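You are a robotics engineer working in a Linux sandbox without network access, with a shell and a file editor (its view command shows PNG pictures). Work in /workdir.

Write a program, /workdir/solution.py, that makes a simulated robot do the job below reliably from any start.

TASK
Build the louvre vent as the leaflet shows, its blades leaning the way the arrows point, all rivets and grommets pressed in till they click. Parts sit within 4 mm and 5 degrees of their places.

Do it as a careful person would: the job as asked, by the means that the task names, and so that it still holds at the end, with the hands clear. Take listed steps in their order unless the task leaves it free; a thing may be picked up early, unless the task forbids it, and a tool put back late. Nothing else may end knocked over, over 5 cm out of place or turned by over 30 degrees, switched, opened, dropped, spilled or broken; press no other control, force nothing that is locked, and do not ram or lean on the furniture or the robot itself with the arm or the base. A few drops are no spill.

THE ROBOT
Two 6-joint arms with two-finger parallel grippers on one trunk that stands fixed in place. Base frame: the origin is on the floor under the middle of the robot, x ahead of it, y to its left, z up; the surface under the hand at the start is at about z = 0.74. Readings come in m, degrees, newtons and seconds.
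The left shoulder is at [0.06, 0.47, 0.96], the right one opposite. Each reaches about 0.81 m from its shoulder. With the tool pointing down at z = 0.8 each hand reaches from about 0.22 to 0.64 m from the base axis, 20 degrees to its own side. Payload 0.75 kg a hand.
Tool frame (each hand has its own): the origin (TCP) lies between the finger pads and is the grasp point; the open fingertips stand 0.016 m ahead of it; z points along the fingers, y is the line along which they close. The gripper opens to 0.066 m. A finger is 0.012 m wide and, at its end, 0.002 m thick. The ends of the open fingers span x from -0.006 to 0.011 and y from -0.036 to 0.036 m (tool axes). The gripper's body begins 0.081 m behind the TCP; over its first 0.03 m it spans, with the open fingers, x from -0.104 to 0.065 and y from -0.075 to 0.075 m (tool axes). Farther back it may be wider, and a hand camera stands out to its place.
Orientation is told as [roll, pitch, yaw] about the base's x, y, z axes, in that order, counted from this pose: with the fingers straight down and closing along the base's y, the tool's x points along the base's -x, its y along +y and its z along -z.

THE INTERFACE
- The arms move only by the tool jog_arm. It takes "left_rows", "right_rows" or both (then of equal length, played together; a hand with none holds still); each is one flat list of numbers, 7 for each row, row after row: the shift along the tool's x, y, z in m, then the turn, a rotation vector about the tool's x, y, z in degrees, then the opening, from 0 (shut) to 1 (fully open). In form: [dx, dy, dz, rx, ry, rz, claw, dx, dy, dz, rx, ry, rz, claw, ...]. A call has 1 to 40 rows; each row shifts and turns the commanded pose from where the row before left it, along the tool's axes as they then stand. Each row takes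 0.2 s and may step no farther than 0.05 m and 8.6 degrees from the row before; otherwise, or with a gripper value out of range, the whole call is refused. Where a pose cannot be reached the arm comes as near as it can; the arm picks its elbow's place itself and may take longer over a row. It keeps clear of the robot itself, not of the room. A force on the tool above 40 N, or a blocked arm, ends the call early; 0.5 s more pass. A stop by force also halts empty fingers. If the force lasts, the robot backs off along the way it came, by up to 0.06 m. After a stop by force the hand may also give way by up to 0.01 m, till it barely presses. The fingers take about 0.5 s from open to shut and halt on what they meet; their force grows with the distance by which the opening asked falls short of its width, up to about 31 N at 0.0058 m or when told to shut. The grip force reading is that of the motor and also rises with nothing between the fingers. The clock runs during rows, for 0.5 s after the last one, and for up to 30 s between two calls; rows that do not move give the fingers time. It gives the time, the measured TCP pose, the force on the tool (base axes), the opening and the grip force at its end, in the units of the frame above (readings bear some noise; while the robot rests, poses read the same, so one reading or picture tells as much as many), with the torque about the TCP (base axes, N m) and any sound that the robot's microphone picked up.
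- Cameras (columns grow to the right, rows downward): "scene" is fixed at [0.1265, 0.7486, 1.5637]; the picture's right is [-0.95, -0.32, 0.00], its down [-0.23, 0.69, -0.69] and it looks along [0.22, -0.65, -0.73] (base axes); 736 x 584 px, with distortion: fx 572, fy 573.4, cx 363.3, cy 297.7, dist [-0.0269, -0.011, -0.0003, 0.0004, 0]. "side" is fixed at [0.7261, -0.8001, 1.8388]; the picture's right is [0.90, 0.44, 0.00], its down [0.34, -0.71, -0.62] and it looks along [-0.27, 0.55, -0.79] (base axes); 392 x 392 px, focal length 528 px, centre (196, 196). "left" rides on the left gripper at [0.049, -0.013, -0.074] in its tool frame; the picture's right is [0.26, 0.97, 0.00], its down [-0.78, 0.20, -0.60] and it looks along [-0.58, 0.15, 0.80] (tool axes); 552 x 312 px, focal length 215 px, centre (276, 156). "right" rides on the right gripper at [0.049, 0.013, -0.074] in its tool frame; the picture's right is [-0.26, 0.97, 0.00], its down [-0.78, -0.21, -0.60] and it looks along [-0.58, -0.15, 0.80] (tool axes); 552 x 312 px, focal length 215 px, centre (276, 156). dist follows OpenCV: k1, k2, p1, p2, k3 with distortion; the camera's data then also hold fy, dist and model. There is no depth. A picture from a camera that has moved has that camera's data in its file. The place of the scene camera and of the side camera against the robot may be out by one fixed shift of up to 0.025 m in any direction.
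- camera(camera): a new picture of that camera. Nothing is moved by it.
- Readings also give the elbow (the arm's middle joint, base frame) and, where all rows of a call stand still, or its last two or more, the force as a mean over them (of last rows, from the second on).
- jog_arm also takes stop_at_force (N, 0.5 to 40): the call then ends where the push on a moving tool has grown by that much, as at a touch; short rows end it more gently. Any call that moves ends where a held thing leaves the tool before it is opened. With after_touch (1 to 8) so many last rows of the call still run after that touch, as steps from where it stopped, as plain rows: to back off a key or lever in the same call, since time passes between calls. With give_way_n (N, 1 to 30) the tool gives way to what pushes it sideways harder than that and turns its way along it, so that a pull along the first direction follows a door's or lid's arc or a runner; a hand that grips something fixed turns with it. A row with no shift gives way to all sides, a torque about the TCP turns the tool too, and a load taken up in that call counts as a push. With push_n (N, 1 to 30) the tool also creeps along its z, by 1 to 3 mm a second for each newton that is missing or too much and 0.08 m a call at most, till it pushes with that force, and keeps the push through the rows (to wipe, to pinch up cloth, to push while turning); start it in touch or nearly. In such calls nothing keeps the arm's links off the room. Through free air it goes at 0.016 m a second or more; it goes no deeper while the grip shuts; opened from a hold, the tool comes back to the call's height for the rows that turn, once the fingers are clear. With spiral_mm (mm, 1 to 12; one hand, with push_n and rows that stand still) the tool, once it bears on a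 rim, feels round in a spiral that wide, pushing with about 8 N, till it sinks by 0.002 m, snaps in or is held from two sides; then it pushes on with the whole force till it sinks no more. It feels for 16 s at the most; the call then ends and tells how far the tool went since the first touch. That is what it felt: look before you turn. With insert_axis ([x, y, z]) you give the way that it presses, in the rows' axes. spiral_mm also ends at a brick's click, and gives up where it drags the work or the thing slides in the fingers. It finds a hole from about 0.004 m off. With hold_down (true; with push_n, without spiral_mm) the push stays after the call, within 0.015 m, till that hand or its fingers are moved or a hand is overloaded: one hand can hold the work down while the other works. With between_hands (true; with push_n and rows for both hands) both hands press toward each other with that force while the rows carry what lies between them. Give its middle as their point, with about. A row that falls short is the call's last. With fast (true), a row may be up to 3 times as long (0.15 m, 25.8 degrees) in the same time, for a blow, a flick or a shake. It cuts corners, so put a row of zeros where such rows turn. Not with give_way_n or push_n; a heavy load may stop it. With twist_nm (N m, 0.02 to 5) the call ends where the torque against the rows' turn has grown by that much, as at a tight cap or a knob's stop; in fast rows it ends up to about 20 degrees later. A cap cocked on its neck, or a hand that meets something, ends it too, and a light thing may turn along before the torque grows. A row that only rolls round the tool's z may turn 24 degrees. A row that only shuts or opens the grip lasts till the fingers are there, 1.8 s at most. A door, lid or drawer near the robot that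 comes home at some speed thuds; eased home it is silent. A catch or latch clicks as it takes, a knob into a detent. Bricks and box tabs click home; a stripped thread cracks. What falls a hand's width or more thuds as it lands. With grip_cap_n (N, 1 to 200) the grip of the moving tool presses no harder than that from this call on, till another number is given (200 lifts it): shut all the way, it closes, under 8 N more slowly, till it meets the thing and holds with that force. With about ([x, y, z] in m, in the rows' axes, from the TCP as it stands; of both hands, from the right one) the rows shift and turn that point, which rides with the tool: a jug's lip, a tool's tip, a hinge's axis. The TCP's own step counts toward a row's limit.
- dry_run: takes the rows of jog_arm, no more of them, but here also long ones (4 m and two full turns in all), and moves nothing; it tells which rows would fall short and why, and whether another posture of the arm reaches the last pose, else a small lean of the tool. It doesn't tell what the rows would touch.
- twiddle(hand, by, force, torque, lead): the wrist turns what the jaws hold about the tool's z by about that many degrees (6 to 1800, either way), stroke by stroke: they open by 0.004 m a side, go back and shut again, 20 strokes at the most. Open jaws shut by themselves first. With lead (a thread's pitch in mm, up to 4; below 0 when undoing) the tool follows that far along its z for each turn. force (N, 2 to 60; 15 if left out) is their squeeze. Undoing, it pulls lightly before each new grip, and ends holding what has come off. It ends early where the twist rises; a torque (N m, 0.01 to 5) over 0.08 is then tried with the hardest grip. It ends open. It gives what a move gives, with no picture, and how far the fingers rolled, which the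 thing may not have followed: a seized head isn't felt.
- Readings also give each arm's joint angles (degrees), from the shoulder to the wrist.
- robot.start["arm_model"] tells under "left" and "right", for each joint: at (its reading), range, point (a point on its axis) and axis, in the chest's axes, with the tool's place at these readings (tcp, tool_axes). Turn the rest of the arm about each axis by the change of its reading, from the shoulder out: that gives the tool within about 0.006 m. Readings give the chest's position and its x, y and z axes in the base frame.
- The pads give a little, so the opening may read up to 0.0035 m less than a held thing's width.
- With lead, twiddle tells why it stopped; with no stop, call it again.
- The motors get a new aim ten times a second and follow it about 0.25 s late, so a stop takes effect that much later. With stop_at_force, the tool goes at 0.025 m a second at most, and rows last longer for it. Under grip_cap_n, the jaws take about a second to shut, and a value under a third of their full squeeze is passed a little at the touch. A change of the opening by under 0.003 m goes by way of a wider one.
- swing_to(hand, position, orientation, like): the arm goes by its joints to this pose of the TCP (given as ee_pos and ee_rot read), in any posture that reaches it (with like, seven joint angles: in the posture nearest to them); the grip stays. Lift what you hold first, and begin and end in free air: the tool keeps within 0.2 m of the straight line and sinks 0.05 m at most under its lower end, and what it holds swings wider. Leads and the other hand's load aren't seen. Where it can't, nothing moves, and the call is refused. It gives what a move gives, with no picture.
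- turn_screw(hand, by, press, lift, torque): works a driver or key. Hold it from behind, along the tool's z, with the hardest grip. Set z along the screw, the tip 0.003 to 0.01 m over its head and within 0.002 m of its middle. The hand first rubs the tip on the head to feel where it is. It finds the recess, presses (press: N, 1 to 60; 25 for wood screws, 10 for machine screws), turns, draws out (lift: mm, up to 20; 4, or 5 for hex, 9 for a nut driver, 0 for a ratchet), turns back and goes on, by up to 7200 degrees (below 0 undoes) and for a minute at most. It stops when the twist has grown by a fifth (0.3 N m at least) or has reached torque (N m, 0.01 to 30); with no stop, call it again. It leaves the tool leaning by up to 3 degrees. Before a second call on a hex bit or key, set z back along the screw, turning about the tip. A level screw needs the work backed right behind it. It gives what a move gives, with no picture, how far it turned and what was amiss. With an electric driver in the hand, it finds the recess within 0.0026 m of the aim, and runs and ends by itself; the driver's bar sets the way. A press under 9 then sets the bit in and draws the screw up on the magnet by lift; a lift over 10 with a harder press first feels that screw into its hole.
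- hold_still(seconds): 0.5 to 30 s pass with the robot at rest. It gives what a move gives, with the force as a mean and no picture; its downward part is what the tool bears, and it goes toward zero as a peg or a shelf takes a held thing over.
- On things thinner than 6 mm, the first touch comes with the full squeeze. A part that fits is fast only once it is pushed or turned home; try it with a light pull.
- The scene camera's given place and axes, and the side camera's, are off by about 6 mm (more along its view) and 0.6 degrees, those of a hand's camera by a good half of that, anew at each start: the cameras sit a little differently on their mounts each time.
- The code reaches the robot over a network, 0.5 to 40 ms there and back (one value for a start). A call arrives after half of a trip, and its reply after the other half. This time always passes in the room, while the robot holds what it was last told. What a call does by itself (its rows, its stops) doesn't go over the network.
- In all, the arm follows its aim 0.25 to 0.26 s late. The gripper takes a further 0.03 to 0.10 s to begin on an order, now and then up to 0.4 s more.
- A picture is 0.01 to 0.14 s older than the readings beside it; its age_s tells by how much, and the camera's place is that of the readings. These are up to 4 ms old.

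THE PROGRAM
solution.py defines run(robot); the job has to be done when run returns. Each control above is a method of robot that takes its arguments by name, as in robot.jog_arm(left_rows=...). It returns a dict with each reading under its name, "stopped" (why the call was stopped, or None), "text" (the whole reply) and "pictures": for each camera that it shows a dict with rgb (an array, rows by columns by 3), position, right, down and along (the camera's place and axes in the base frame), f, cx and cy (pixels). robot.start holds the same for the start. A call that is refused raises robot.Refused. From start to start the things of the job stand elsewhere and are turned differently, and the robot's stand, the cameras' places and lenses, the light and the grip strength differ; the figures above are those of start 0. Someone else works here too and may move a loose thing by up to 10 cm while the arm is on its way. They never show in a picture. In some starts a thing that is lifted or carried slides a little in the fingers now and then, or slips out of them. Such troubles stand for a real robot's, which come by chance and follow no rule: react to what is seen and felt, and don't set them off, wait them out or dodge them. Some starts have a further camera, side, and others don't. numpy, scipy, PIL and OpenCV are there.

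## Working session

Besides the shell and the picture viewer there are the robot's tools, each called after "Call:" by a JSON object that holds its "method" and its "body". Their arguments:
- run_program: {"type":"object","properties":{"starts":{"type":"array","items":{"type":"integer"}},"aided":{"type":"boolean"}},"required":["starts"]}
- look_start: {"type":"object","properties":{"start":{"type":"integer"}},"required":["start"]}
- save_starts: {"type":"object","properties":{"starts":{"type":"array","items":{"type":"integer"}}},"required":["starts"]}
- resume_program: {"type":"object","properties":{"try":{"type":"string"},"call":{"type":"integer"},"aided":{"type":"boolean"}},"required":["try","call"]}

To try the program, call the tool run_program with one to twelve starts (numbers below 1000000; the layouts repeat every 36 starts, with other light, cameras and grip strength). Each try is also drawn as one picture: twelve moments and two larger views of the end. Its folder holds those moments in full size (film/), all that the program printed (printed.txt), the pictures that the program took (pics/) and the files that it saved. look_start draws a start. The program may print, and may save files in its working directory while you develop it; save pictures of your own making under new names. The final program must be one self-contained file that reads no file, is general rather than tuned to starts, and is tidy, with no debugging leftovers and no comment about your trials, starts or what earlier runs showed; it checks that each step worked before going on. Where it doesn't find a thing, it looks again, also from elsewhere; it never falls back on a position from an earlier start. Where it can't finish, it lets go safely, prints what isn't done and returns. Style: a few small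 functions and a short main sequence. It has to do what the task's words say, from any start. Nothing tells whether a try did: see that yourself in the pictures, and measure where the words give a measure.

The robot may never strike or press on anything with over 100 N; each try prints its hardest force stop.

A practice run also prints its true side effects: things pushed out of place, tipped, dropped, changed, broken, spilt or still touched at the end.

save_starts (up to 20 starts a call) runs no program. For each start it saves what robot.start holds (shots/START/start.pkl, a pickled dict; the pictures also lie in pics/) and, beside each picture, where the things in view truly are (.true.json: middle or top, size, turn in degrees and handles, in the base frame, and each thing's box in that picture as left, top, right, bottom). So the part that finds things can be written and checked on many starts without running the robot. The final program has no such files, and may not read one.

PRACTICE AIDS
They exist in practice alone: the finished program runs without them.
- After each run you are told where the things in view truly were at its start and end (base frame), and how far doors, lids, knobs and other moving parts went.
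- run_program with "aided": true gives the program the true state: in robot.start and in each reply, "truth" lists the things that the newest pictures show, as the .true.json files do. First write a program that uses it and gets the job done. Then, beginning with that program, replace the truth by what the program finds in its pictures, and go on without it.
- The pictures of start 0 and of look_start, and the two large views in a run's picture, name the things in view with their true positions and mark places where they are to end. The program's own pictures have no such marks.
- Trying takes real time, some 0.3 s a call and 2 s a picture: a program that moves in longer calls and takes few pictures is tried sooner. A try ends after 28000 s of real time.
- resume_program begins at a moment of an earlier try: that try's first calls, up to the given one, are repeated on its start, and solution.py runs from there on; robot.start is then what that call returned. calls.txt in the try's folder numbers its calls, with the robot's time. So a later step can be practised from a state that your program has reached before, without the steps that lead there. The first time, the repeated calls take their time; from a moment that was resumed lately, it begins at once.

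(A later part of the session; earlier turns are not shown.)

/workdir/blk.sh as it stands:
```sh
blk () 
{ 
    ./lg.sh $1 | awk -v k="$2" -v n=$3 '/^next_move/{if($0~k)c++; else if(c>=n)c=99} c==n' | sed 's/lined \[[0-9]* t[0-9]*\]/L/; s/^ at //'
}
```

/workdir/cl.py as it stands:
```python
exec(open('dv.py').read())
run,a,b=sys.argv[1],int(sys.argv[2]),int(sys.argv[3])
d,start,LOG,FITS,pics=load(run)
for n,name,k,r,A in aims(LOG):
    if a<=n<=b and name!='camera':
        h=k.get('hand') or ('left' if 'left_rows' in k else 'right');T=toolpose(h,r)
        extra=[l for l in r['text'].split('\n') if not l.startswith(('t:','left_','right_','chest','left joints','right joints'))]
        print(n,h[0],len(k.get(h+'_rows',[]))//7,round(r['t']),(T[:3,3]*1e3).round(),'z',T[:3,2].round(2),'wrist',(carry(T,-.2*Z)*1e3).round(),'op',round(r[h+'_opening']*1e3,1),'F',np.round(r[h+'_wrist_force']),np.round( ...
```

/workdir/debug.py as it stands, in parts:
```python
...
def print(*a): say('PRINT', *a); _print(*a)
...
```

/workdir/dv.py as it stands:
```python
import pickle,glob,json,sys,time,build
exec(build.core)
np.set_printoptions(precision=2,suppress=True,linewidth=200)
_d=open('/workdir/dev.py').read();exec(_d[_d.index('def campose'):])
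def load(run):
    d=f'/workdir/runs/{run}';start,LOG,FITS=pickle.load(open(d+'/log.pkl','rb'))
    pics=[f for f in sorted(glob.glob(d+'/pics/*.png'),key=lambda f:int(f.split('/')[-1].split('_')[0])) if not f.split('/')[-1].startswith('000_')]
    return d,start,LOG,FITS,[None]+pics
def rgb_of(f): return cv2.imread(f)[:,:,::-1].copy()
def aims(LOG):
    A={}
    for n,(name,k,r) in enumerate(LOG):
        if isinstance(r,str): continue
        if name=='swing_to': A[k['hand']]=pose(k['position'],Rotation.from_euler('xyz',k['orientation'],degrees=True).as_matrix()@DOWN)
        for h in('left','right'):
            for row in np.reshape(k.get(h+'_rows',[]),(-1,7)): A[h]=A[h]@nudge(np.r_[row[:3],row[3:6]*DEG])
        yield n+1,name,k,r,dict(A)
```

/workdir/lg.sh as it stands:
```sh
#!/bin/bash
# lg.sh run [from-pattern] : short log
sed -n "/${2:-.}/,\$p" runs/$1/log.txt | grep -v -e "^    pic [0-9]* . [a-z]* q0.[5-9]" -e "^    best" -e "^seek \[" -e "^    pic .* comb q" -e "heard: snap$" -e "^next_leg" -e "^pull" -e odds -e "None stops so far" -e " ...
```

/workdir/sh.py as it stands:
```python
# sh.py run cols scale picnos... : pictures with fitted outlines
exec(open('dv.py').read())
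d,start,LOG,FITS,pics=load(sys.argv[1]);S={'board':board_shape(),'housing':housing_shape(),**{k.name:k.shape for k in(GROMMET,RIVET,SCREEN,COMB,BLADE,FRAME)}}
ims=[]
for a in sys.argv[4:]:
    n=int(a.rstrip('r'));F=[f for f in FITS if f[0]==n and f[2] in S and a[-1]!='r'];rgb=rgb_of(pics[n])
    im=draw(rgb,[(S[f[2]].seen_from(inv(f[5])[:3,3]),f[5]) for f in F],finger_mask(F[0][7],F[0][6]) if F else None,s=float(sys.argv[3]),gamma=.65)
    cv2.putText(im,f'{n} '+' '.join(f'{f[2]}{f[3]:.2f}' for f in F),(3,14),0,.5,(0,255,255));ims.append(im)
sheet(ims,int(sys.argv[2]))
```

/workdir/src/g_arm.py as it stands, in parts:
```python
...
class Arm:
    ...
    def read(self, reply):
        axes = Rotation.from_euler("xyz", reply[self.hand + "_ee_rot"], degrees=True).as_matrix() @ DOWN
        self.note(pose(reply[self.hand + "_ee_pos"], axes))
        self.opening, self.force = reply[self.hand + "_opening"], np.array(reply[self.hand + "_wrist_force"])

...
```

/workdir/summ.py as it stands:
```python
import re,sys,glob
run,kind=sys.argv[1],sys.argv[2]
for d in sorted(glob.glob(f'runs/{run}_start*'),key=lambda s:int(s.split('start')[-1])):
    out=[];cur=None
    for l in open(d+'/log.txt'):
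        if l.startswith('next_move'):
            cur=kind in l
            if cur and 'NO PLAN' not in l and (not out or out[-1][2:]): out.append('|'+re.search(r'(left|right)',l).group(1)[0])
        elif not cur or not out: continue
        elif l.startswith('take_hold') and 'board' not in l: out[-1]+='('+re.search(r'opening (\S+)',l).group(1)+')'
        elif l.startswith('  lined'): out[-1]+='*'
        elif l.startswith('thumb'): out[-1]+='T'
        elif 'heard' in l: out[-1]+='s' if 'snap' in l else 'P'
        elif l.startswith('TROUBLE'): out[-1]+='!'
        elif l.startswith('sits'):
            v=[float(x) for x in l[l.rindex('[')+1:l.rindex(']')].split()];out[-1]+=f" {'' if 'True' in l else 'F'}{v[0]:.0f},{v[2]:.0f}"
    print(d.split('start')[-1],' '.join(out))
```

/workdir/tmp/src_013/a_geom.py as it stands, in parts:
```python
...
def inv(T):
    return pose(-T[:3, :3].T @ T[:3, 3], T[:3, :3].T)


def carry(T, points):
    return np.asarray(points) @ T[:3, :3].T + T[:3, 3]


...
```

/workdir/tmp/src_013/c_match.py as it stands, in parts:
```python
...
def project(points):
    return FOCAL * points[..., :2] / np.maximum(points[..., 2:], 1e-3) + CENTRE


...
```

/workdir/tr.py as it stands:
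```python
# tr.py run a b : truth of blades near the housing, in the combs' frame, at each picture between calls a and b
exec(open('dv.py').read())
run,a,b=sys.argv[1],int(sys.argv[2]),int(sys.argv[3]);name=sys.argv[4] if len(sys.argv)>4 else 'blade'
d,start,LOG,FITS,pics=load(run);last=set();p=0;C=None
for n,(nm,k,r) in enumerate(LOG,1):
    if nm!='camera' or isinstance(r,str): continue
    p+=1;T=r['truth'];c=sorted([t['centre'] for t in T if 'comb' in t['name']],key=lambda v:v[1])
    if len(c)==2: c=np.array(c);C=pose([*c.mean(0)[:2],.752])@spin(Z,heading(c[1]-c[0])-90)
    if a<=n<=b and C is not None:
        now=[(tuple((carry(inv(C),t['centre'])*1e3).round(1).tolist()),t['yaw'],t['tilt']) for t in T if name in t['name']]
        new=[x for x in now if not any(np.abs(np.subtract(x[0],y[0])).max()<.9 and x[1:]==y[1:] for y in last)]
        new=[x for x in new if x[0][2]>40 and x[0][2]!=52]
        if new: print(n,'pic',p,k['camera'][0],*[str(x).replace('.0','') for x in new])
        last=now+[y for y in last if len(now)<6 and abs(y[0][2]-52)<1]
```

View /workdir/tmp/a.png

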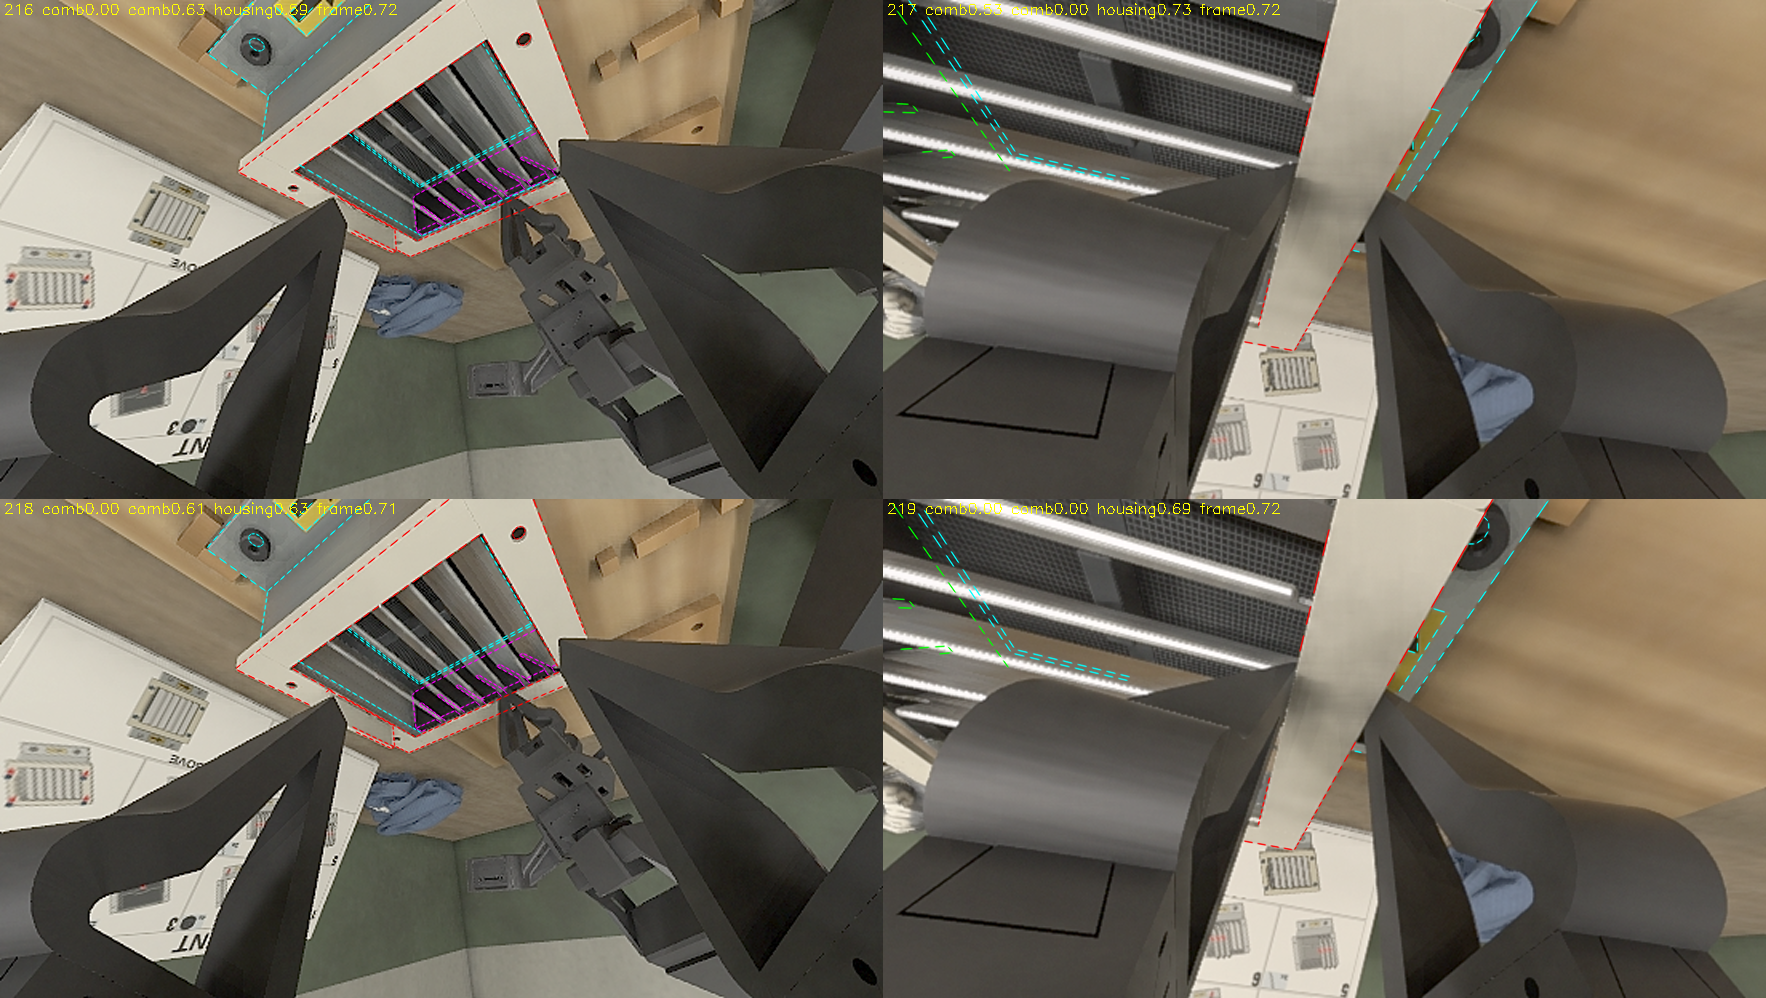

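```bash
cd /workdir; export OMP_NUM_THREADS=1 OPENBLAS_NUM_THREADS=1; for s in 0 13 22 26 34 61 66 2; do echo $s $(grep -n "pic.*frame q0.[5-9]" runs/014_start$s/log.txt | head -3 | awk '{print $3}') $(grep "orient.*frame" runs/014_start$s/log.txt); done; cat crop.py; ls shots/0 shots/0/pics
```

```text
0 7 8 329 orient -> [call 19 t61] frame -19
13 7 8 292 orient -> [call 19 t64] frame -0
22 7 8 237 orient -> [call 19 t64] frame 119
26 7 8 250 orient -> [call 19 t66] frame 101 orient -> [call 851 t1468] frame 100
34 7 8 215 orient -> [call 19 t64] frame -4
61 7 8 212 orient -> [call 19 t64] frame -2
66 7 8 218 orient -> [call 19 t66] frame -168
2 7 8 orient -> [call 19 t62] frame -89
import sys,cv2
# crop.py src x0 y0 x1 y1 scale out
src=sys.argv[1]; x0,y0,x1,y1=map(int,sys.argv[2:6]); s=float(sys.argv[6]); out=sys.argv[7]
im=cv2.imread(src)[y0:y1,x0:x1]
cv2.imwrite(out,cv2.resize(im,None,fx=s,fy=s,interpolation=cv2.INTER_CUBIC))
shots/0:
pics
start.pkl

shots/0/pics:
000_left.json
000_left.png
000_left.true.json
000_right.json
000_right.png
000_right.true.json
000_scene.json
000_scene.png
000_scene.true.json
000_side.json
000_side.png
000_side.true.json
```

```bash
cd /workdir; export OMP_NUM_THREADS=1 OPENBLAS_NUM_THREADS=1; python3 sh.py 014_start0 1 3 8; cp tmp/a.png tmp/b.png;  python3 sh.py 014_start61 1 3 8; python3 -c "
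import cv2,numpy as np
a=cv2.imread('tmp/a.png');b=cv2.imread('tmp/b.png');cv2.imwrite('tmp/a.png',np.vstack([a[:640],b[:640]]))"
```

```text
(no output)
```

View /workdir/tmp/a.png

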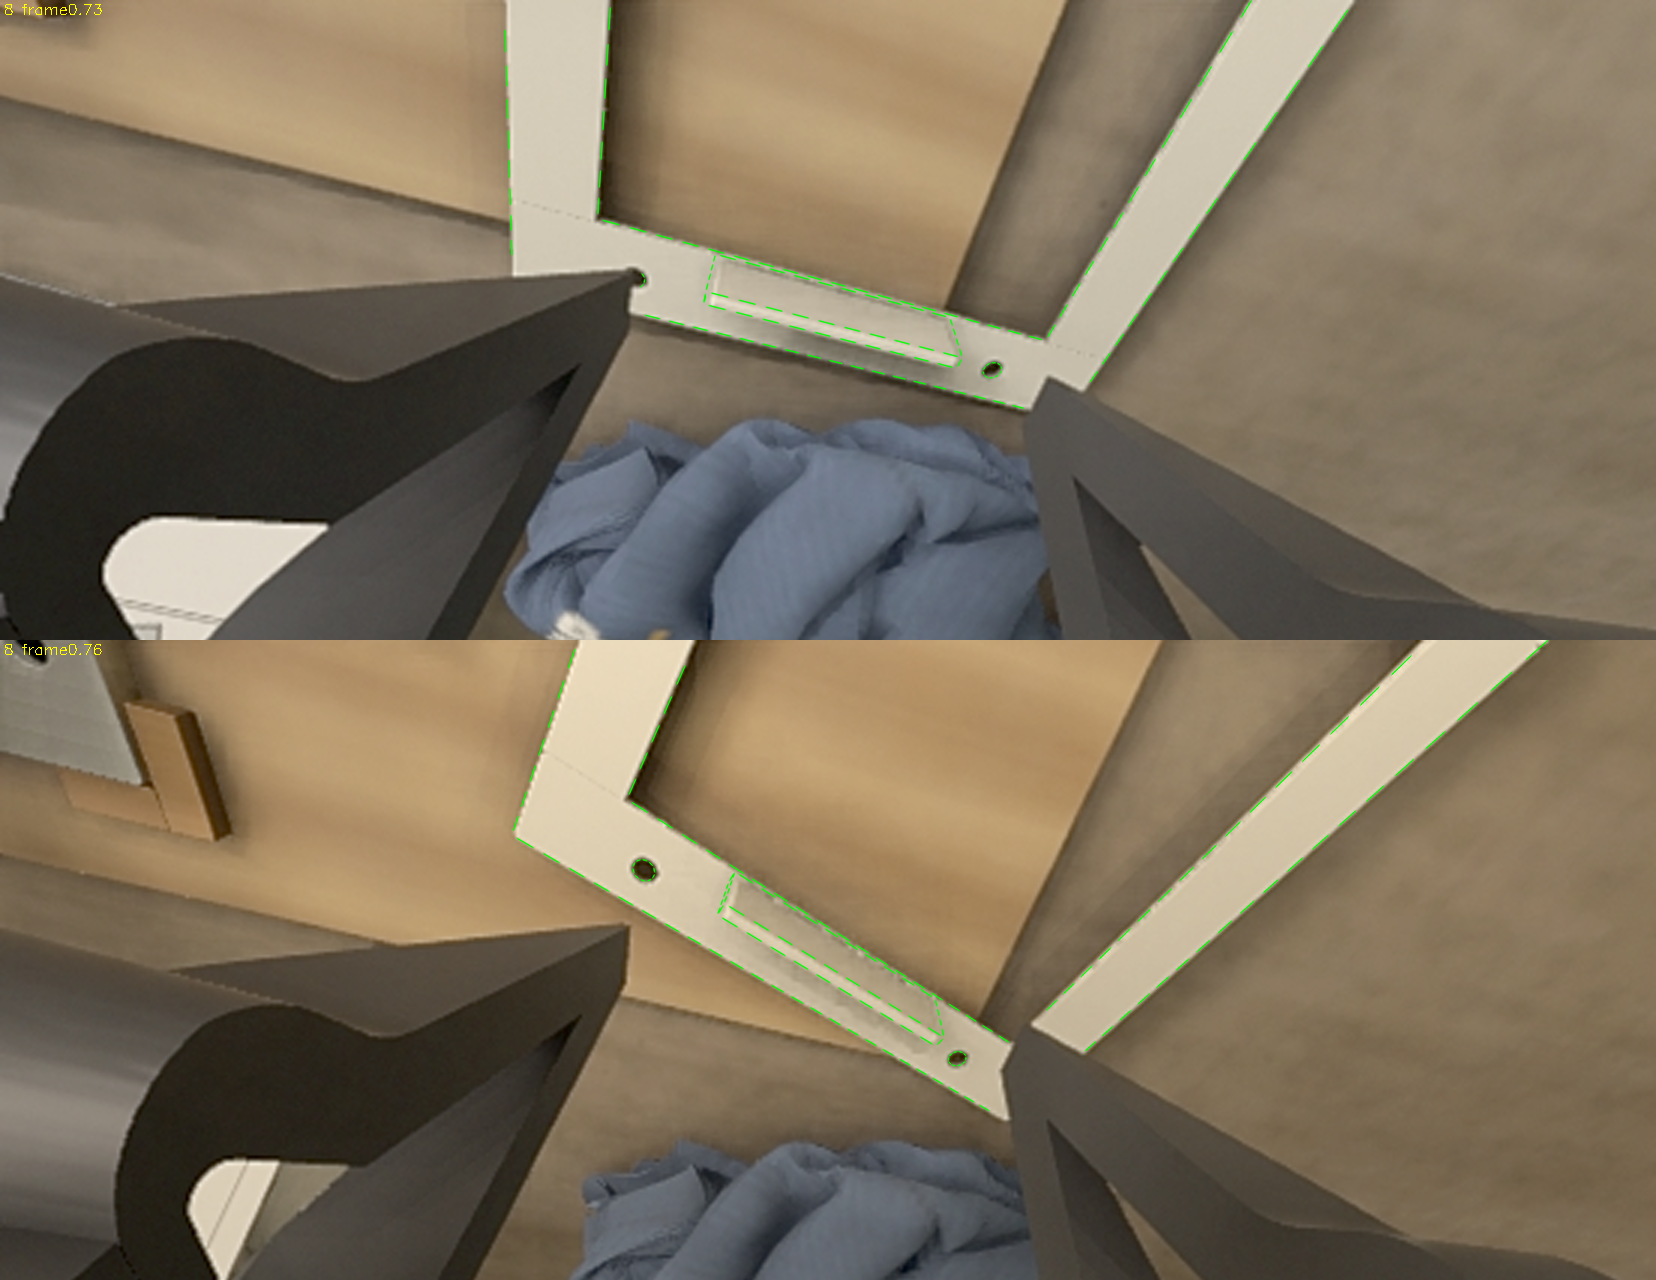

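```bash
cd /workdir; export OMP_NUM_THREADS=1 OPENBLAS_NUM_THREADS=1; cat > t20.py <<'E'
exec(open('dv.py').read())
# pictures in which the frame's x sides are seen most squarely
out=[]
for s in (0,13,22,26,34,61,66,2):
    d,start,LOG,FITS,pics=load(f'014_start{s}')
    for f in FITS:
        if f[2]=='frame' and f[3]>.5:
            e=inv(f[5])[:3,3]*1e3
            for sg in(1,-1):
                p=carry(f[5],np.array([sg*.106,0,.006]));px=project(p)
                if sg*e[0]>120 and 0<px[0]<552 and 0<px[1]<312: out.append((round((sg*e[0]-106)/np.linalg.norm(e-[sg*106,0,6])**2*215*12,1),s,f[0],sg,e.round(),px.round()))
for o in sorted(out,key=lambda o:-o[0])[:12]: print(o)
E
python3 t20.py
```

```text
(np.float64(16.4), 26, 312, -1, array([-224.,   42.,   59.]), array([126., 264.]))
(np.float64(15.6), 34, 248, -1, array([-227.,  -41.,   67.]), array([413., 250.]))
(np.float64(15.4), 22, 276, -1, array([-234.,   44.,   63.]), array([130., 264.]))
(np.float64(15.4), 26, 309, -1, array([-234.,  -42.,   63.]), array([413., 261.]))
(np.float64(15.1), 0, 454, -1, array([-232.,   37.,   71.]), array([148., 249.]))
(np.float64(15.1), 13, 356, -1, array([-229.,  -41.,   71.]), array([408., 250.]))
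(np.float64(15.0), 66, 275, -1, array([-232.,   44.,   68.]), array([134., 253.]))
(np.float64(14.9), 66, 272, -1, array([-231.,  -43.,   71.]), array([408., 248.]))
(np.float64(14.8), 0, 457, -1, array([-235.,  -43.,   70.]), array([406., 251.]))
(np.float64(13.8), 22, 273, -1, array([-234.,  -65.,   63.]), array([325., 283.]))
(np.float64(13.6), 34, 245, -1, array([-228.,   69.,   65.]), array([217., 280.]))
(np.float64(13.3), 13, 359, -1, array([-229.,   68.,   70.]), array([218., 274.]))
```

```bash
cd /workdir; export OMP_NUM_THREADS=1 OPENBLAS_NUM_THREADS=1; python3 sh.py 014_start0 1 3 454; cp tmp/a.png tmp/b.png;  python3 sh.py 014_start0 1 3 457r; python3 -c "
import cv2,numpy as np
a=cv2.imread('tmp/a.png');b=cv2.imread('tmp/b.png');cv2.imwrite('tmp/a.png',np.vstack([b[300:],a[300:]]))"
```

```text
(no output)
```

View /workdir/tmp/a.png

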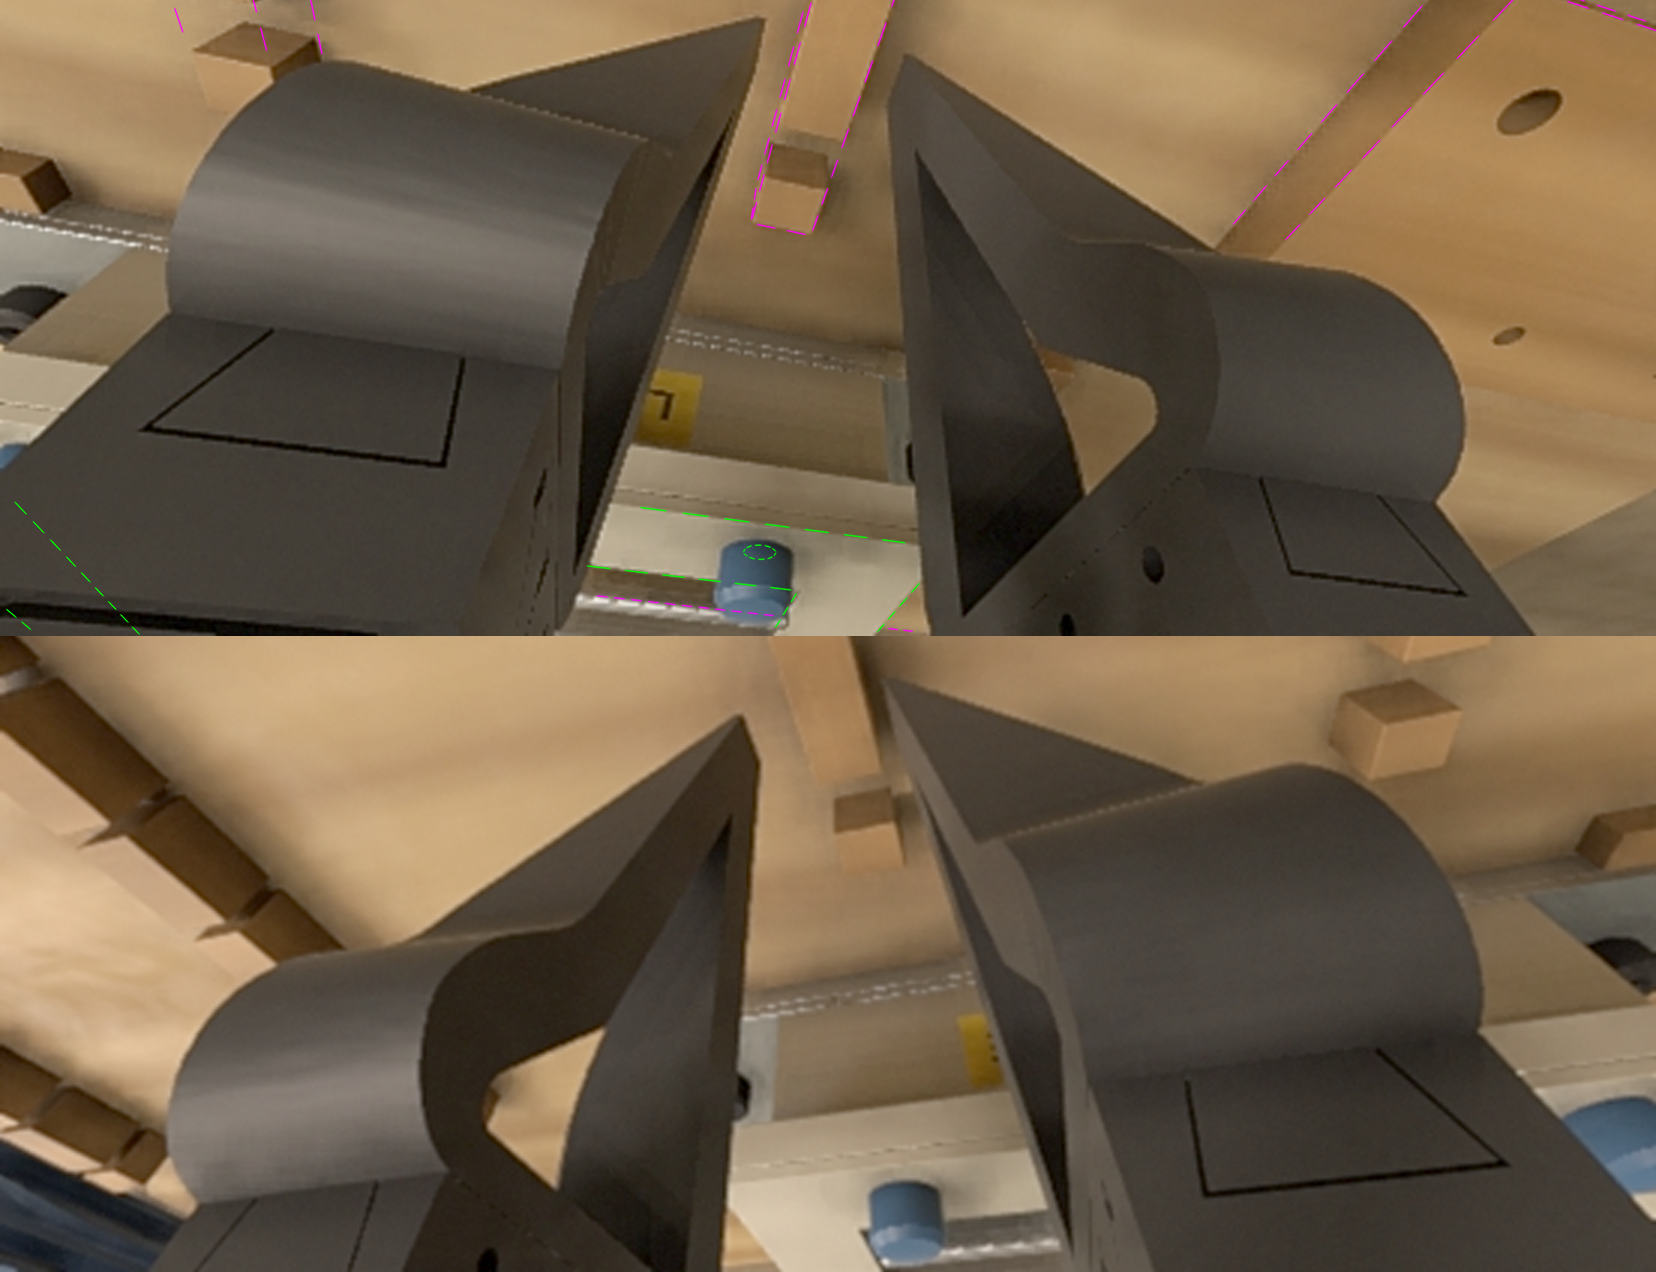

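```bash
cd /workdir; export OMP_NUM_THREADS=1 OPENBLAS_NUM_THREADS=1; python3 tr.py 014_start61 640 1100 blade | head -12; echo; python3 tr.py 014_start0 1020 1130 frame | tail -12; source blk.sh; for s in 0 22 26 34 66 13; do echo "-- $s"; blk 014_start$s frame 1 | cut -c1-110 | awk '/^ L/{b=""} {b=b"\n"$0} END{print b}' | head -9; done
```

```text
1063 pic 407 r ((-3.6, -2.9, 80), -89, 0)
1066 pic 409 r ((-4.5, -1.9, 80), -89, 0)
1069 pic 411 r ((-4.5, -1.9, 86), -89, 1)
1075 pic 413 r ((-2.5, -2, 81), -89, 0)
1083 pic 417 l ((5.8, 363, 54), -108, 1)
1113 pic 422 r ((-1.5, -1, 104), -89, 1)
1116 pic 424 r ((-1.5, -1, 85), -89, 0)
1122 pic 426 r ((-1.5, -1, 75), -89, 0)
1125 pic 428 r ((-0.5, 0, 73), -89, 0)
1126 pic 429 l ((-0.5, 0, 73), -90, 0)
1128 pic 430 r ((-0.5, 0, 73), -89, 0)
1129 pic 431 l ((-0.5, 0, 72), -89, 0)
-- 0

 L [1.1 -0.1 0.4 -0.1 -0.4 0.1]
9 lag 1.6 [1.8 -0.2 -0.2 -0.2 -0.5 0.1] F [-3 0 1]
0 lag 1.9 [1.8 -0.2 -0.3 0 -0.5 0.3] F [-1 0 0]
-- 22

 L [0.5 0.2 0.9 0.2 -0.1 -0.2]
5 lag 4.8 [1.4 0 3.3 0.4 -0.5 -0.2] F [0 -2 4]
5 lag 2.0 [1.1 1.6 -2.5 0.6 0.2 -0.3] F [0 1 2]
2 lag 0.8 [0.1 -0.1 0.5 -0.1 0.1 0] F [-5 6 0]
0 lag 1.5 [0.3 -0.4 1 0 -0.3 -0.2] F [0 -3 2]
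sits [689 t1215] True frame [-0.4 -0.1 0.2 0 -0.5 0.2]
-- 26

next_move [830 t1407] frame left cost 9.2 lean 30>30 from [13.9 302.1 1.4] to [0 0 53] final True
take_hold [839 t1432] True frame opening 22.4 err [1 -0.1 0.5 0 -0.1 0.2]
 !841 t1434.8 stopped in row 1 (left hand): the held thing left the tool; the commanded pose is now the measur
TROUBLE [841 t1435] put the left arm was stopped
PRINT the left arm was stopped; that was attempt 1
recover [841 t1435] 
seek [849 t1455] [[21.0, 304.0, 1.0, 1.0, 100]]
orient [851 t1468] frame 100
-- 34

 L [-0.6 0 -1.2 0.2 0.2 0] aside [0.1 -0.7]
5 lag 2.5 [0.7 -0.6 1.4 -0.2 -0.4 0] F [1 0 0]
2 lag 0.7 [-0.8 0.1 -0.2 0.2 -0.2 0] F [-8 12 -2]
1 lag 2.1 [-0.3 -0.6 1.6 -0.1 0.1 0] F [-10 14 1]
sits [661 t1202] True frame [0 -0.8 -0.5 0 -0.3 0]
-- 66

 L [0.1 1 -0.7 0 0.2 0] aside [0.5 0.7]
5 lag 4.8 [0 0 3.2 -0.5 -0.4 0.1] F [1 -1 4]
5 lag 0.8 [-0.2 0.4 -2.4 -0.2 0.9 0.2] F [-6 8 0]
2 lag 1.3 [-0.8 -1.3 0.7 -0.1 0 0.1] F [-4 6 0]
1 lag 1.8 [-1.1 -1.4 1.2 -0.2 0.2 0.1] F [0 -3 7]
sits [687 t1196] True frame [-0.2 0.8 -0.4 -0.3 -0.4 0]
-- 13

 L [1.1 -0.2 -0.7 0.1 0.1 0] aside [0.9 -0.6]
5 lag 1.8 [0.9 1.2 0.4 0.3 -0.2 0.3] F [1 -1 -1]
2 lag 0.5 [-0.3 -0.1 -1.8 0 0.1 -0.1] F [-5 5 2]
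1 lag 0.6 [-0.3 -0.1 0.4 0 0.1 -0.1] F [6 -9 -2]
sits [1095 t1764] True frame [0.5 -1.1 -0.2 -0.1 -0.1 0.2]
```

```bash
cd /workdir; ./lg.sh 014_start13 "next_move.*screen" | sed '/next_move.*comb/,$d' | sed 's/lined \[[0-9]* t[0-9]*\]/L/; s/^ at //' | cut -c1-140 | head -90
```

```text
next_move [376 t718] screen right cost 1.6 lean 15>15 from [42 -285.5 0] to [0 0 10] final True
take_hold [385 t740] True screen opening 11.0 err [0.1 0.4 -0.2 0.2 0 0.2]
 L [0.5 -0.6 0.2 -0.2 0.1 -0.2]
61 lag 1.9 [1.3 1.7 0.7 0 -0.3 0.2] F [2 2 4]
 pic 96 r screen q0.45/0.59 [0 0 0 0 0 0]
45 lag 15.0 [3 4.2 6.1 0.2 -6.5 -1] F [0 -2 5]
 pic 97 l screen WIDE q0.43/0.68 [4 0.3 1.7 -1.5 -9.1 -0.3]
45 lag 14.5 [3.4 -0.4 -0.4 -1.6 -9.2 -1] F [-6 -4 3]
 L [-0.7 0.5 -0.3 0 0.2 -0.3] aside [-0.4 0.3]
61 lag 0.9 [0 1 -0.8 0.4 0.1 0.1] F [0 0 2]
45 lag 1.3 [1.6 0.7 0.4 0.3 -0.3 -0.1] F [0 2 1]
 pic 106 r screen q0.44/0.59 [0 0 0 0 0 0]
30 lag 5.3 [2 1.2 2.2 0.7 -1.5 -0.3] F [1 1 3]
 pic 108 r all WIDE q0.59/0.72 [-1.8 0.8 1.2 0.2 -0.3 -0.2]
 pic 108 r screen WIDE q0.47/0.67 [-1.2 0.5 -1 1.5 0.3 -0.1]
30 lag 2.9 [-2 -2.9 -6.7 1 0 0] F [-8 -6 0]
 L [-0.6 -0.6 0 0 0.1 0.1] aside [0.1 -0.7]
61 lag 2.4 [1 1.5 2.2 0 -0.1 0.1] F [2 2 1]
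 pic 114 r screen q0.46/0.57 [0 0 0 0 0 0]
45 lag 13.0 [2.8 3.5 6.8 0.1 -4.6 -0.7] F [2 2 4]
 pic 115 l screen WIDE q0.43/0.67 [2.4 0.2 1 -1.8 -7.9 0]
45 lag 16.1 [1.9 0 1 -2.2 -8.8 -0.7] F [-8 -7 2]
 pic 117 l screen q0.33/0.36 [0 0 0 0 0 0]
 pic 118 r screen q0.38/0.40 [0 0 0 0 0 0]
TROUBLE [451 t813] put the screen is not seen over its place
PRINT the screen is not seen over its place; that was attempt 1
recover [451 t813] 
put_back [451 t813] 
 pic 119 r screen WIDE q0.26/0.60 [1.2 0.1 -6.9 1 -18.8 -1.7]
 pic 120 r screen WIDE q0.60/0.71 [0.6 0.6 4 1.9 -0.5 0.2]
 L [2.6 1.6 8.2 0.4 -0.8 -0.1]
9 lag 18.7 [6.5 2.2 15.4 0.4 -1.9 -0.2] F [4 1 -1]
9 lag 15.6 [4.9 1.9 13 0.3 -1.5 -0.1] F [3 1 3]
 L [1.3 0.6 5.1 0.1 -0.4 0] aside [-0.4 0.3]
9 lag 13.2 [3.2 0.9 11.5 0.2 -1 0] F [-1 0 0]
9 lag 12.1 [3.6 1 9.7 0.6 -1.1 0.4] F [4 0 3]
 L [4.5 0.7 12.2 0.4 -1.5 0] aside [0.1 -0.7]
9 lag 29.6 [11.8 3.2 23.8 0.8 -3.4 -0.1] F [5 2 0]
9 lag 17.3 [4.8 1.4 14.6 0.3 -1.7 -0.1] F [4 2 0]
 L [4.5 1.8 11.6 0.4 -1.3 0.1] aside [0.5 0.7]
9 lag 26.5 [11.2 3.2 20.8 0.9 -3.3 -0.2] F [8 2 0]
9 lag 15.8 [3.5 0.6 13.8 0.3 -1.2 0] F [3 0 1]
 L [-0.3 -0.1 0.9 0.3 -0.3 -0.1] aside [-1 -0.2]
9 lag 11.7 [3.5 1.1 9.3 0.6 -1.1 0.3] F [-5 -2 0]
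9 lag 12.3 [4.2 0.7 9.9 0.5 -1.3 0.3] F [-4 -2 4]
 pic 125 r all WIDE q0.06/0.61 [0.4 1.8 -1.1 0.8 -0.4 -0.3]
 L [5.1 0.8 12.6 0.4 -1.5 -0.1] aside [0.9 -0.6]
9 lag 28.0 [8.5 2.2 23.6 0.7 -2.5 -0.1] F [-3 -2 -1]
9 lag 22.2 [6.5 1.5 18.6 0.5 -2.1 -0.1] F [-3 -1 1]
 L [2 2 7.1 0.1 -0.9 -0.1] aside [-0.3 1.2]
9 lag 21.0 [6.7 2.2 17.8 0.5 -1.9 -0.1] F [-5 -2 0]
9 lag 14.9 [5.1 1.2 12.6 0.3 -1.4 -0.1] F [6 2 3]
 L [2.3 -0.1 7.9 0.1 -0.7 0.3] aside [-0.6 -1.2]
9 lag 13.8 [3.7 1.6 10.9 0.8 -1.2 0.1] F [10 2 1]
9 lag 13.9 [3.9 1.6 10.9 0.8 -1.3 0.2] F [-7 -1 3]
 L [6.7 1.9 16.5 0.5 -1.7 0.1] aside [1.3 0.5]
9 lag 28.5 [9.1 2.1 23.9 0.7 -2.7 0] F [-8 -2 -1]
9 lag 21.2 [6.3 1.4 17.9 0.5 -1.9 0.1] F [-11 -3 0]
 L [-0.3 0.6 1.2 0.3 -0.3 0.1] aside [-1.4 0.6]
9 lag 7.9 [2.3 0 6 0.6 -0.8 0.5] F [5 0 1]
9 lag 7.4 [1.9 0 5.8 0.5 -0.7 0.4] F [-6 -2 6]
 L [5.8 0 13.3 0.4 -1.6 0] aside [0.7 -1.4]
9 lag 25.1 [9.2 2.8 20.3 0.7 -2.8 -0.1] F [-8 -2 -1]
9 lag 14.8 [4.1 0.8 12.3 0.3 -1.5 -0.1] F [-7 -1 2]
 L [3.8 2.6 8.9 0.3 -1.1 0] aside [0.5 1.6]
9 lag 24.5 [9.2 2.6 19.7 0.8 -2.7 -0.2] F [8 2 0]
9 lag 16.3 [4.8 1.2 13.7 0.4 -1.5 0.1] F [-5 -2 2]
 L [-1.2 -0.6 0.4 0.3 -0.1 0.3] aside [-1.5 -0.9]
9 lag 8.3 [2.4 0.4 6.1 0.8 -0.7 0.8] F [5 0 4]
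9 lag 6.0 [2 0.6 3.9 0.8 -0.6 0.7] F [-9 -3 8]
 L [11.6 1.9 26.2 0.8 -2.9 0.1] aside [1.8 -0.4]
9 lag 38.2 [13.5 3.9 31.1 1 -4.1 0] F [8 2 -2]
9 lag 35.5 [10.9 2.4 30 0.6 -3.4 -0.2] F [-10 -2 0]
next_move [651 t1109] screen right cost 0.8 lean 10>10 from [45 -284.4 0.1] to [0 0 10] final True
 pic 136 r screen q0.41 [0 0 0 0 0 0]
take_hold [654 t1123] False screen opening 22.0 err [-4.7 0.8 -57.6 -0.4 0.1 0.6]
TROUBLE [654 t1123] pick the screen is not where it was
PRINT the screen is not where it was; that was attempt 2
recover [654 t1123] 
seek [660 t1138] [[62.0, -210.0, 11.0, 1.0, -179]]
next_move [660 t1138] screen right cost 1.3 lean 13>10 from [61.8 -210.3 11.5] to [0 0 10] final True
take_hold [666 t1154] True screen opening 11.1 err [-0.3 0.3 0.3 -0.1 0.1 0.2]
 L [-0.4 0 0.2 0 0.1 0.3]
61 lag 1.8 [1.2 1.2 0.9 -0.2 -0.1 -0.3] F [-1 -1 3]
 pic 147 l screen WIDE q0.43/0.71 [-1.4 -0.4 1 1.2 7.6 -0.2]
45 lag 17.0 [3.8 2.1 5.4 -1 -7.5 -1.7] F [0 0 9]
 pic 149 l screen WIDE q0.47/0.68 [-1.1 -0.3 1.7 -0.2 9.8 0.1]
45 lag 19.1 [3.9 1.7 5.3 0.7 -9.6 -2] F [-6 -4 7]
 pic 152 r all WIDE q0.60/0.76 [-0.6 2.3 0 -1.6 0.1 -0.2]
 pic 151 l screen WIDE q0.56/0.71 [-0.8 -2.3 -2.4 1.6 1 0.3]
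```

```bash
cd /workdir; for d in runs/01[1-4]_*; do grep -H -n -B3 -e "left the tool" -e "slipped out" $d/log.txt | grep -e "left the tool" -e "TROUBLE.*slipped" -e take_hold | sed 's/runs\///; s/log.txt//; s/stopped in row/row/; s/; the commanded.*//; s/ err .*//' | cut -c1-150; done; echo; for d in runs/01[2-4]_*; do grep -H "heard.*thud" $d/log.txt | sed 's/runs\///; s/log.txt//' | cut -c1-140; done; python3 summ.py 014 screen
```

```text
013_start13/:898:TROUBLE [call 474 t694] put the blade slipped out of the hand
013_start13/:1129:TROUBLE [call 571 t822] put the blade slipped out of the hand
013_start15/:495:  ! call 321 t534.9 row 6 (left hand): the held thing left the tool
013_start26/-114-take_hold -> [call 123 t221] True comb opening 10.2
013_start26/:115:  ! call 125 t225.3 row 10 (right hand): the held thing left the tool
013_start8/-127-take_hold -> [call 118 t191] True comb opening 10.2
013_start8/:128:  ! call 119 t192.9 row 6 (right hand): the held thing left the tool
014_start26/-1006-take_hold -> [call 839 t1432] True frame opening 22.4
014_start26/:1007:  ! call 841 t1434.8 row 1 (left hand): the held thing left the tool

013_start0/:  ! call 29 t89.9 None heard: thud, thud
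013_start26/:  ! call 23 t63.4 None heard: thud
013_start26/:  ! call 24 t64.3 None heard: thud
0 |r(11.2)* -0,1
2 |r(10.7)* -0,0 |l(11.0)* -0,1
3 
6 |r(10.9)** 1,1
8 |r(10.9)** -1,0
13 |r(11.0)***!************** |r(22.0)! |r(11.1)** 0,-0
22 |r(22.3)! |r(10.7)* 0,1 |l(10.9)* 0,1
26 |r(11.0)* 0,1
34 |r(11.1)* -0,1
47 
61 |r(10.6)* -0,2
66 |r(10.7)* -1,1
```

```bash
cd /workdir; cat runs/014_start26/printed.txt | tail -12; cat runs/014_start26/calls.txt | sed -n '838,843p' | cut -c1-200; ./lg.sh 014_start34 | grep -v -e "^ at" -e "^ lined" -e "^ pic" | grep -i -e rivet -e slide_board -e TROUBLE | cut -c1-190 | head -50
```

```text
the rivet does not go in; that was attempt 1
the left arm was stopped; that was attempt 1
the left arm was stopped; that was attempt 1
calls 1106 pics 316 sim 1868.5 cpu 273
838 1430.5 s jog_arm
839 1431.8 s jog_arm
840 1433.8 s jog_arm
841 1434.8 s jog_arm
842 1436.2 s jog_arm
843 1437.9 s jog_arm
next_move [73 t274] rivet left cost 6.2 lean 30>60 from [-222.5 470.9 -5.5] to [-150 189.9 14] final True
next_move [73 t274] rivet left cost 6.2 lean 30>60 from [-222.5 470.9 -5.5] to [-150 189.9 14] final True
take_hold [82 t301] True rivet opening 13.7 err [0.3 -0.3 0.2 0 0 0]
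sits [95 t322] True rivet [-0.1 -0.5 -0.4 -0.1 0.4 0]
next_move [95 t322] rivet left cost 0.3 lean 10>10 from [-206.2 133.9 12.1] to [-150 299.9 14] final True
next_move [95 t322] rivet left cost 0.3 lean 10>10 from [-206.2 133.9 12.1] to [-150 299.9 14] final True
take_hold [103 t337] True rivet opening 13.4 err [0.2 -0.6 -0.5 0.2 -0.1 -0.2]
sits [118 t356] True rivet [-0.5 0.4 0 -0.1 0 0]
next_move [118 t356] rivet left cost 0.3 lean 10>10 from [-108 434.8 0.6] to [-150 354.9 14] final True
next_move [118 t356] rivet left cost 0.3 lean 10>10 from [-108 434.8 0.6] to [-150 354.9 14] final True
take_hold [128 t371] True rivet opening 13.8 err [0 1 -0.6 -0.4 0 -0.1]
sits [142 t388] True rivet [0 -0.5 0.4 0 0 0]
next_move [142 t388] rivet NO PLAN
slide_board [175 t444] [-3.2 -0.5 0 0 0 -0.9] board [466.2 -132.2 752.8] 0.2
next_move [175 t444] rivet NO PLAN
next_move [661 t1202] rivet NO PLAN
TROUBLE [661 t1202] bring the rivet could not be brought to its place
PRINT the rivet could not be brought to its place; that was attempt 1
next_move [667 t1224] rivet NO PLAN
TROUBLE [667 t1224] bring the rivet could not be brought to its place
PRINT the rivet could not be brought to its place; that was attempt 2
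next_move [669 t1230] rivet NO PLAN
TROUBLE [669 t1230] bring the rivet could not be brought to its place
PRINT the rivet could not be brought to its place; that was attempt 3
next_move [671 t1236] rivet NO PLAN
TROUBLE [671 t1236] bring the rivet could not be brought to its place
PRINT the rivet could not be brought to its place; that was attempt 4
next_move [673 t1242] rivet NO PLAN
TROUBLE [673 t1242] bring the rivet could not be brought to its place
PRINT the rivet could not be brought to its place; that was attempt 5
PRINT Not done, because the rivet could not be brought to its place: fit rivets
slide_board [709 t1297] [1.1 1 0 0.1 0 -0.4] board [517.2 -135.2 753.1] -0.3
```

```bash
cd /workdir; export OMP_NUM_THREADS=1 OPENBLAS_NUM_THREADS=1; for x in "013_start15 318 321" "013_start26 123 125" "013_start8 118 119" "014_start26 839 841"; do echo $x; python3 cl.py $x | cut -c1-120; done; grep -n -B12 "call 321 t534" runs/013_start15/log.txt | grep -e next_move -e take_hold -e "at " | cut -c1-150; grep -h -o "WIDE.*" runs/014_*/log.txt | wc -l; grep -H -A12 "^take_hold.*True" runs/014_*/log.txt | grep "WIDE" | grep -v " all " | sed 's/runs\/014_start//; s/\/log.txt-//; s/  */ /g' | cut -c1-100
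```

```text
013_start15 318 321
318 l 3 531 [383. -31. 857.] z [ 0.53  0.29 -0.8 ] wrist [ 277.  -89. 1016.] op 2.5 F [-5.  9.  4.] [ 69.  67.   0.  24.
321 l 10 535 [381.  -6. 862.] z [ 0.47  0.4  -0.79] wrist [ 288.  -85. 1020.] op 0.0 F [ 1. -3. -1.] [ 68.  68.   0.  22
013_start26 123 125
123 r 3 221 [316. -29. 805.] z [ 0.04  0.16 -0.99] wrist [ 308.  -61. 1002.] op 10.2 F [ 3.  4. -0.] [ 59.  37.   0.  86
124 r 6 223 [316. -30. 825.] z [ 0.04  0.16 -0.99] wrist [ 307.  -62. 1022.] op 10.2 F [ 1.  1. -0.] [ 59.  34.   0.  86
125 r 22 225 [349. -43. 884.] z [ 0.08  0.12 -0.99] wrist [ 332.  -68. 1082.] op 0.0 F [3. 5. 1.] [ 56.  31.   0.  80.  
013_start8 118 119
118 r 3 191 [ 308. -131.  810.] z [ 0.01  0.2  -0.98] wrist [ 305. -171. 1006.] op 10.2 F [-0.  1.  2.] [ 51.  23.   0. 
119 r 6 193 [ 307. -131.  829.] z [ 0.01  0.2  -0.98] wrist [ 304. -171. 1025.] op 0.0 F [-0. -1. -0.] [ 51.  20.   0. 1
014_start26 839 841
839 l 3 1432 [407. 237. 769.] z [-0.07  0.48 -0.87] wrist [421. 141. 944.] op 22.4 F [-1.  1.  1.] [ 42.  45.   0.  84. 
840 l 6 1434 [406. 238. 784.] z [-0.07  0.49 -0.87] wrist [421. 140. 958.] op 0.0 F [ 1. -2. -1.] [ 42.  43.   0.  84. -
841 l 29 1435 [406. 239. 786.] z [-0.08  0.49 -0.87] wrist [421. 140. 960.] op 0.0 F [-0. -0.  0.] [ 42.  43.   0.  84. 
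494-  at 34 lag 19.8 [-0.5 -8.9  9.5 -5.2 -3.  -5.6] F [-5.  9.  4.]
36
26 pic 104 l screen WIDE q0.49/0.69 [ 5.4 0.2 -8.7 -1. 11. 0.1]
61 pic 214 r frame WIDE q0.44/0.71 [12.7 0.2 0.3 -0. -0.2 0.1]
```

```bash
cd /workdir; export OMP_NUM_THREADS=1 OPENBLAS_NUM_THREADS=1; cat > t20.py <<'E'
import json,glob,numpy as np
# rivets and frame of all layouts relative to the screen (board frame)
for s in range(36):
    T={}
    for f in glob.glob(f'shots/{s}/pics/*.true.json'):
        j=json.load(open(f));j=j if isinstance(j,list) else j.get('things',j)
        for t in j: T[t['name']]=t
    if s==0: print(list(T), T[list(T)[0]])
    sc=[t for n,t in T.items() if 'screen' in n][0];o=np.array(sc['centre'][:2])-[.042,-.2855]
    def p(t): return tuple(int(v) for v in (np.array(t['centre'][:2])-o)*1e3)
    print(s,(o*1e3).round(),[(p(t),t['yaw']) for n,t in T.items() if 'frame' in n],[(*p(t),round(t['centre'][2]*1e3-752),t['tilt']) for n,t in T.items() if 'rivet' in n])
E
python3 t20.py; grep "^seek ->" runs/014_start34/log.txt | head -3
```

```text
['insect screen', 'slotted blade comb', 'louvre blade', 'face frame', 'push rivet', 'rubber grommet'] {'name': 'insect screen', 'centre': [0.567, -0.265, 0.761], 'size': [0.181, 0.153, 0.018], 'yaw': -90.0, 'tilt': 0, 'foot_top_z': [0.752, 0.77], 'box': [15, 93, 75, 110]}
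0 [525.  20.] [((2, 365), -109.0)] [(12, 198, 11, 0)]
1 [575.  70.] [((8, 249), 91.0)] [(-253, 177, -1, 0)]
2 [525.  70.] [((53, 360), -180.0)] [(-70, 288, 11, 0)]
3 [525.  70.] [((10, 284), -90.0)] [(-111, 287, 7, 90)]
4 [525.  70.] [((6, 312), 89.0)] [(-235, 413, -1, 0)]
5 [575. -30.] [((10, 284), -90.0)] [(-237, 190, 11, 0)]
6 [625. -30.] [((14, 359), 8.0)] [(-224, 415, -1, 0)]
7 [525. -30.] [((25, 268), 6.0)] [(-204, 412, -1, 0)]
8 [ 575. -130.] [((10, 284), -90.0)] [(-121, 380, 11, 0)]
9 [525. -30.] [((-16, 377), -86.0)] [(-220, 113, 11, 0)]
10 [525. -30.] [((-4, 349), 92.0)] [(-242, 164, 11, 0)]
11 [525. -30.] [((10, 284), -90.0)] [(-188, 453, -5, 90)]
12 [575.  20.] [((-1, 254), 88.0)] [(-239, 288, 11, 0)]
13 [525. -30.] [((26, 333), -90.0)] [(-170, 463, -5, 90)]
14 [525. -30.] [((-11, 372), -4.0)] [(-19, 187, 11, 0)]
15 [525. -30.] [((10, 284), -90.0)] [(-199, 146, 11, 0)]
16 [575. -30.] [((10, 284), -90.0)] [(-127, 130, 11, 0)]
17 [575.  20.] [((10, 284), -90.0)] [(-249, 239, -1, 0)]
18 [525. -30.] [((10, 284), -90.0)] [(-171, 396, 11, 0)]
19 [ 575. -130.] [((5, 381), 112.0)] [(72, 214, 11, 0)]
20 [525. -30.] [((3, 325), 71.0)] [(-6, 159, 11, 0)]
21 [525. -30.] [((10, 284), -90.0)] [(-75, 406, -1, 0)]
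22 [520.  89.] [((13, 349), 29.0)] [(49, 176, 11, 0)]
23 [575. -80.] [((10, 284), -90.0)] [(-220, 405, -1, 0)]
24 [525.  70.] [((10, 284), -90.0)] [(-243, 159, 11, 0)]
25 [525. -30.] [((38, 366), -93.0)] [(-172, 447, -1, 0)]
26 [625. -30.] [((15, 302), 11.0)] [(-128, 436, -1, 180)]
27 [525. -30.] [((0, 326), -160.0)] [(-248, 177, -1, 0)]
28 [525. -30.] [((9, 300), 95.0)] [(-76, 163, 11, 0)]
29 [575. -30.] [((-5, 344), -173.0)] [(-126, 142, 11, 0)]
30 [525. -30.] [((5, 324), 101.0)] [(-251, 350, -1, 0)]
31 [525. -30.] [((10, 284), -90.0)] [(-240, 334, 11, 0)]
32 [575. -80.] [((10, 284), -90.0)] [(-41, 406, -1, 0)]
33 [575.  20.] [((23, 279), -177.0)] [(-156, 392, 11, 0)]
34 [ 525. -130.] [((11, 296), -93.0)] [(-205, 133, 11, 0)]
35 [525.  20.] [((23, 290), -89.0)] [(-251, 5, -1, 0)]
seek -> [call 17 t51] [[11.0, 296.0, 0.0, 1.0, -3]]
seek -> [call 73 t274] [[-223.0, 471.0, -5.0, -0.0, 61], [-206.0, 134.0, 12.0, 1.0, 0], [-108.0, 435.0, 1.0, 1.0, 0], [166.0, -9.0, -5.0, 0.0, 44]]
seek -> [call 175 t444] [[-150.0, 189.0, 14.0, 1.0, 15], [-151.0, 300.0, 14.0, 1.0, 15], [-150.0, 354.0, 14.0, 1.0, -15], [218.0, -12.0, -4.0, -0.0, -128]]
```

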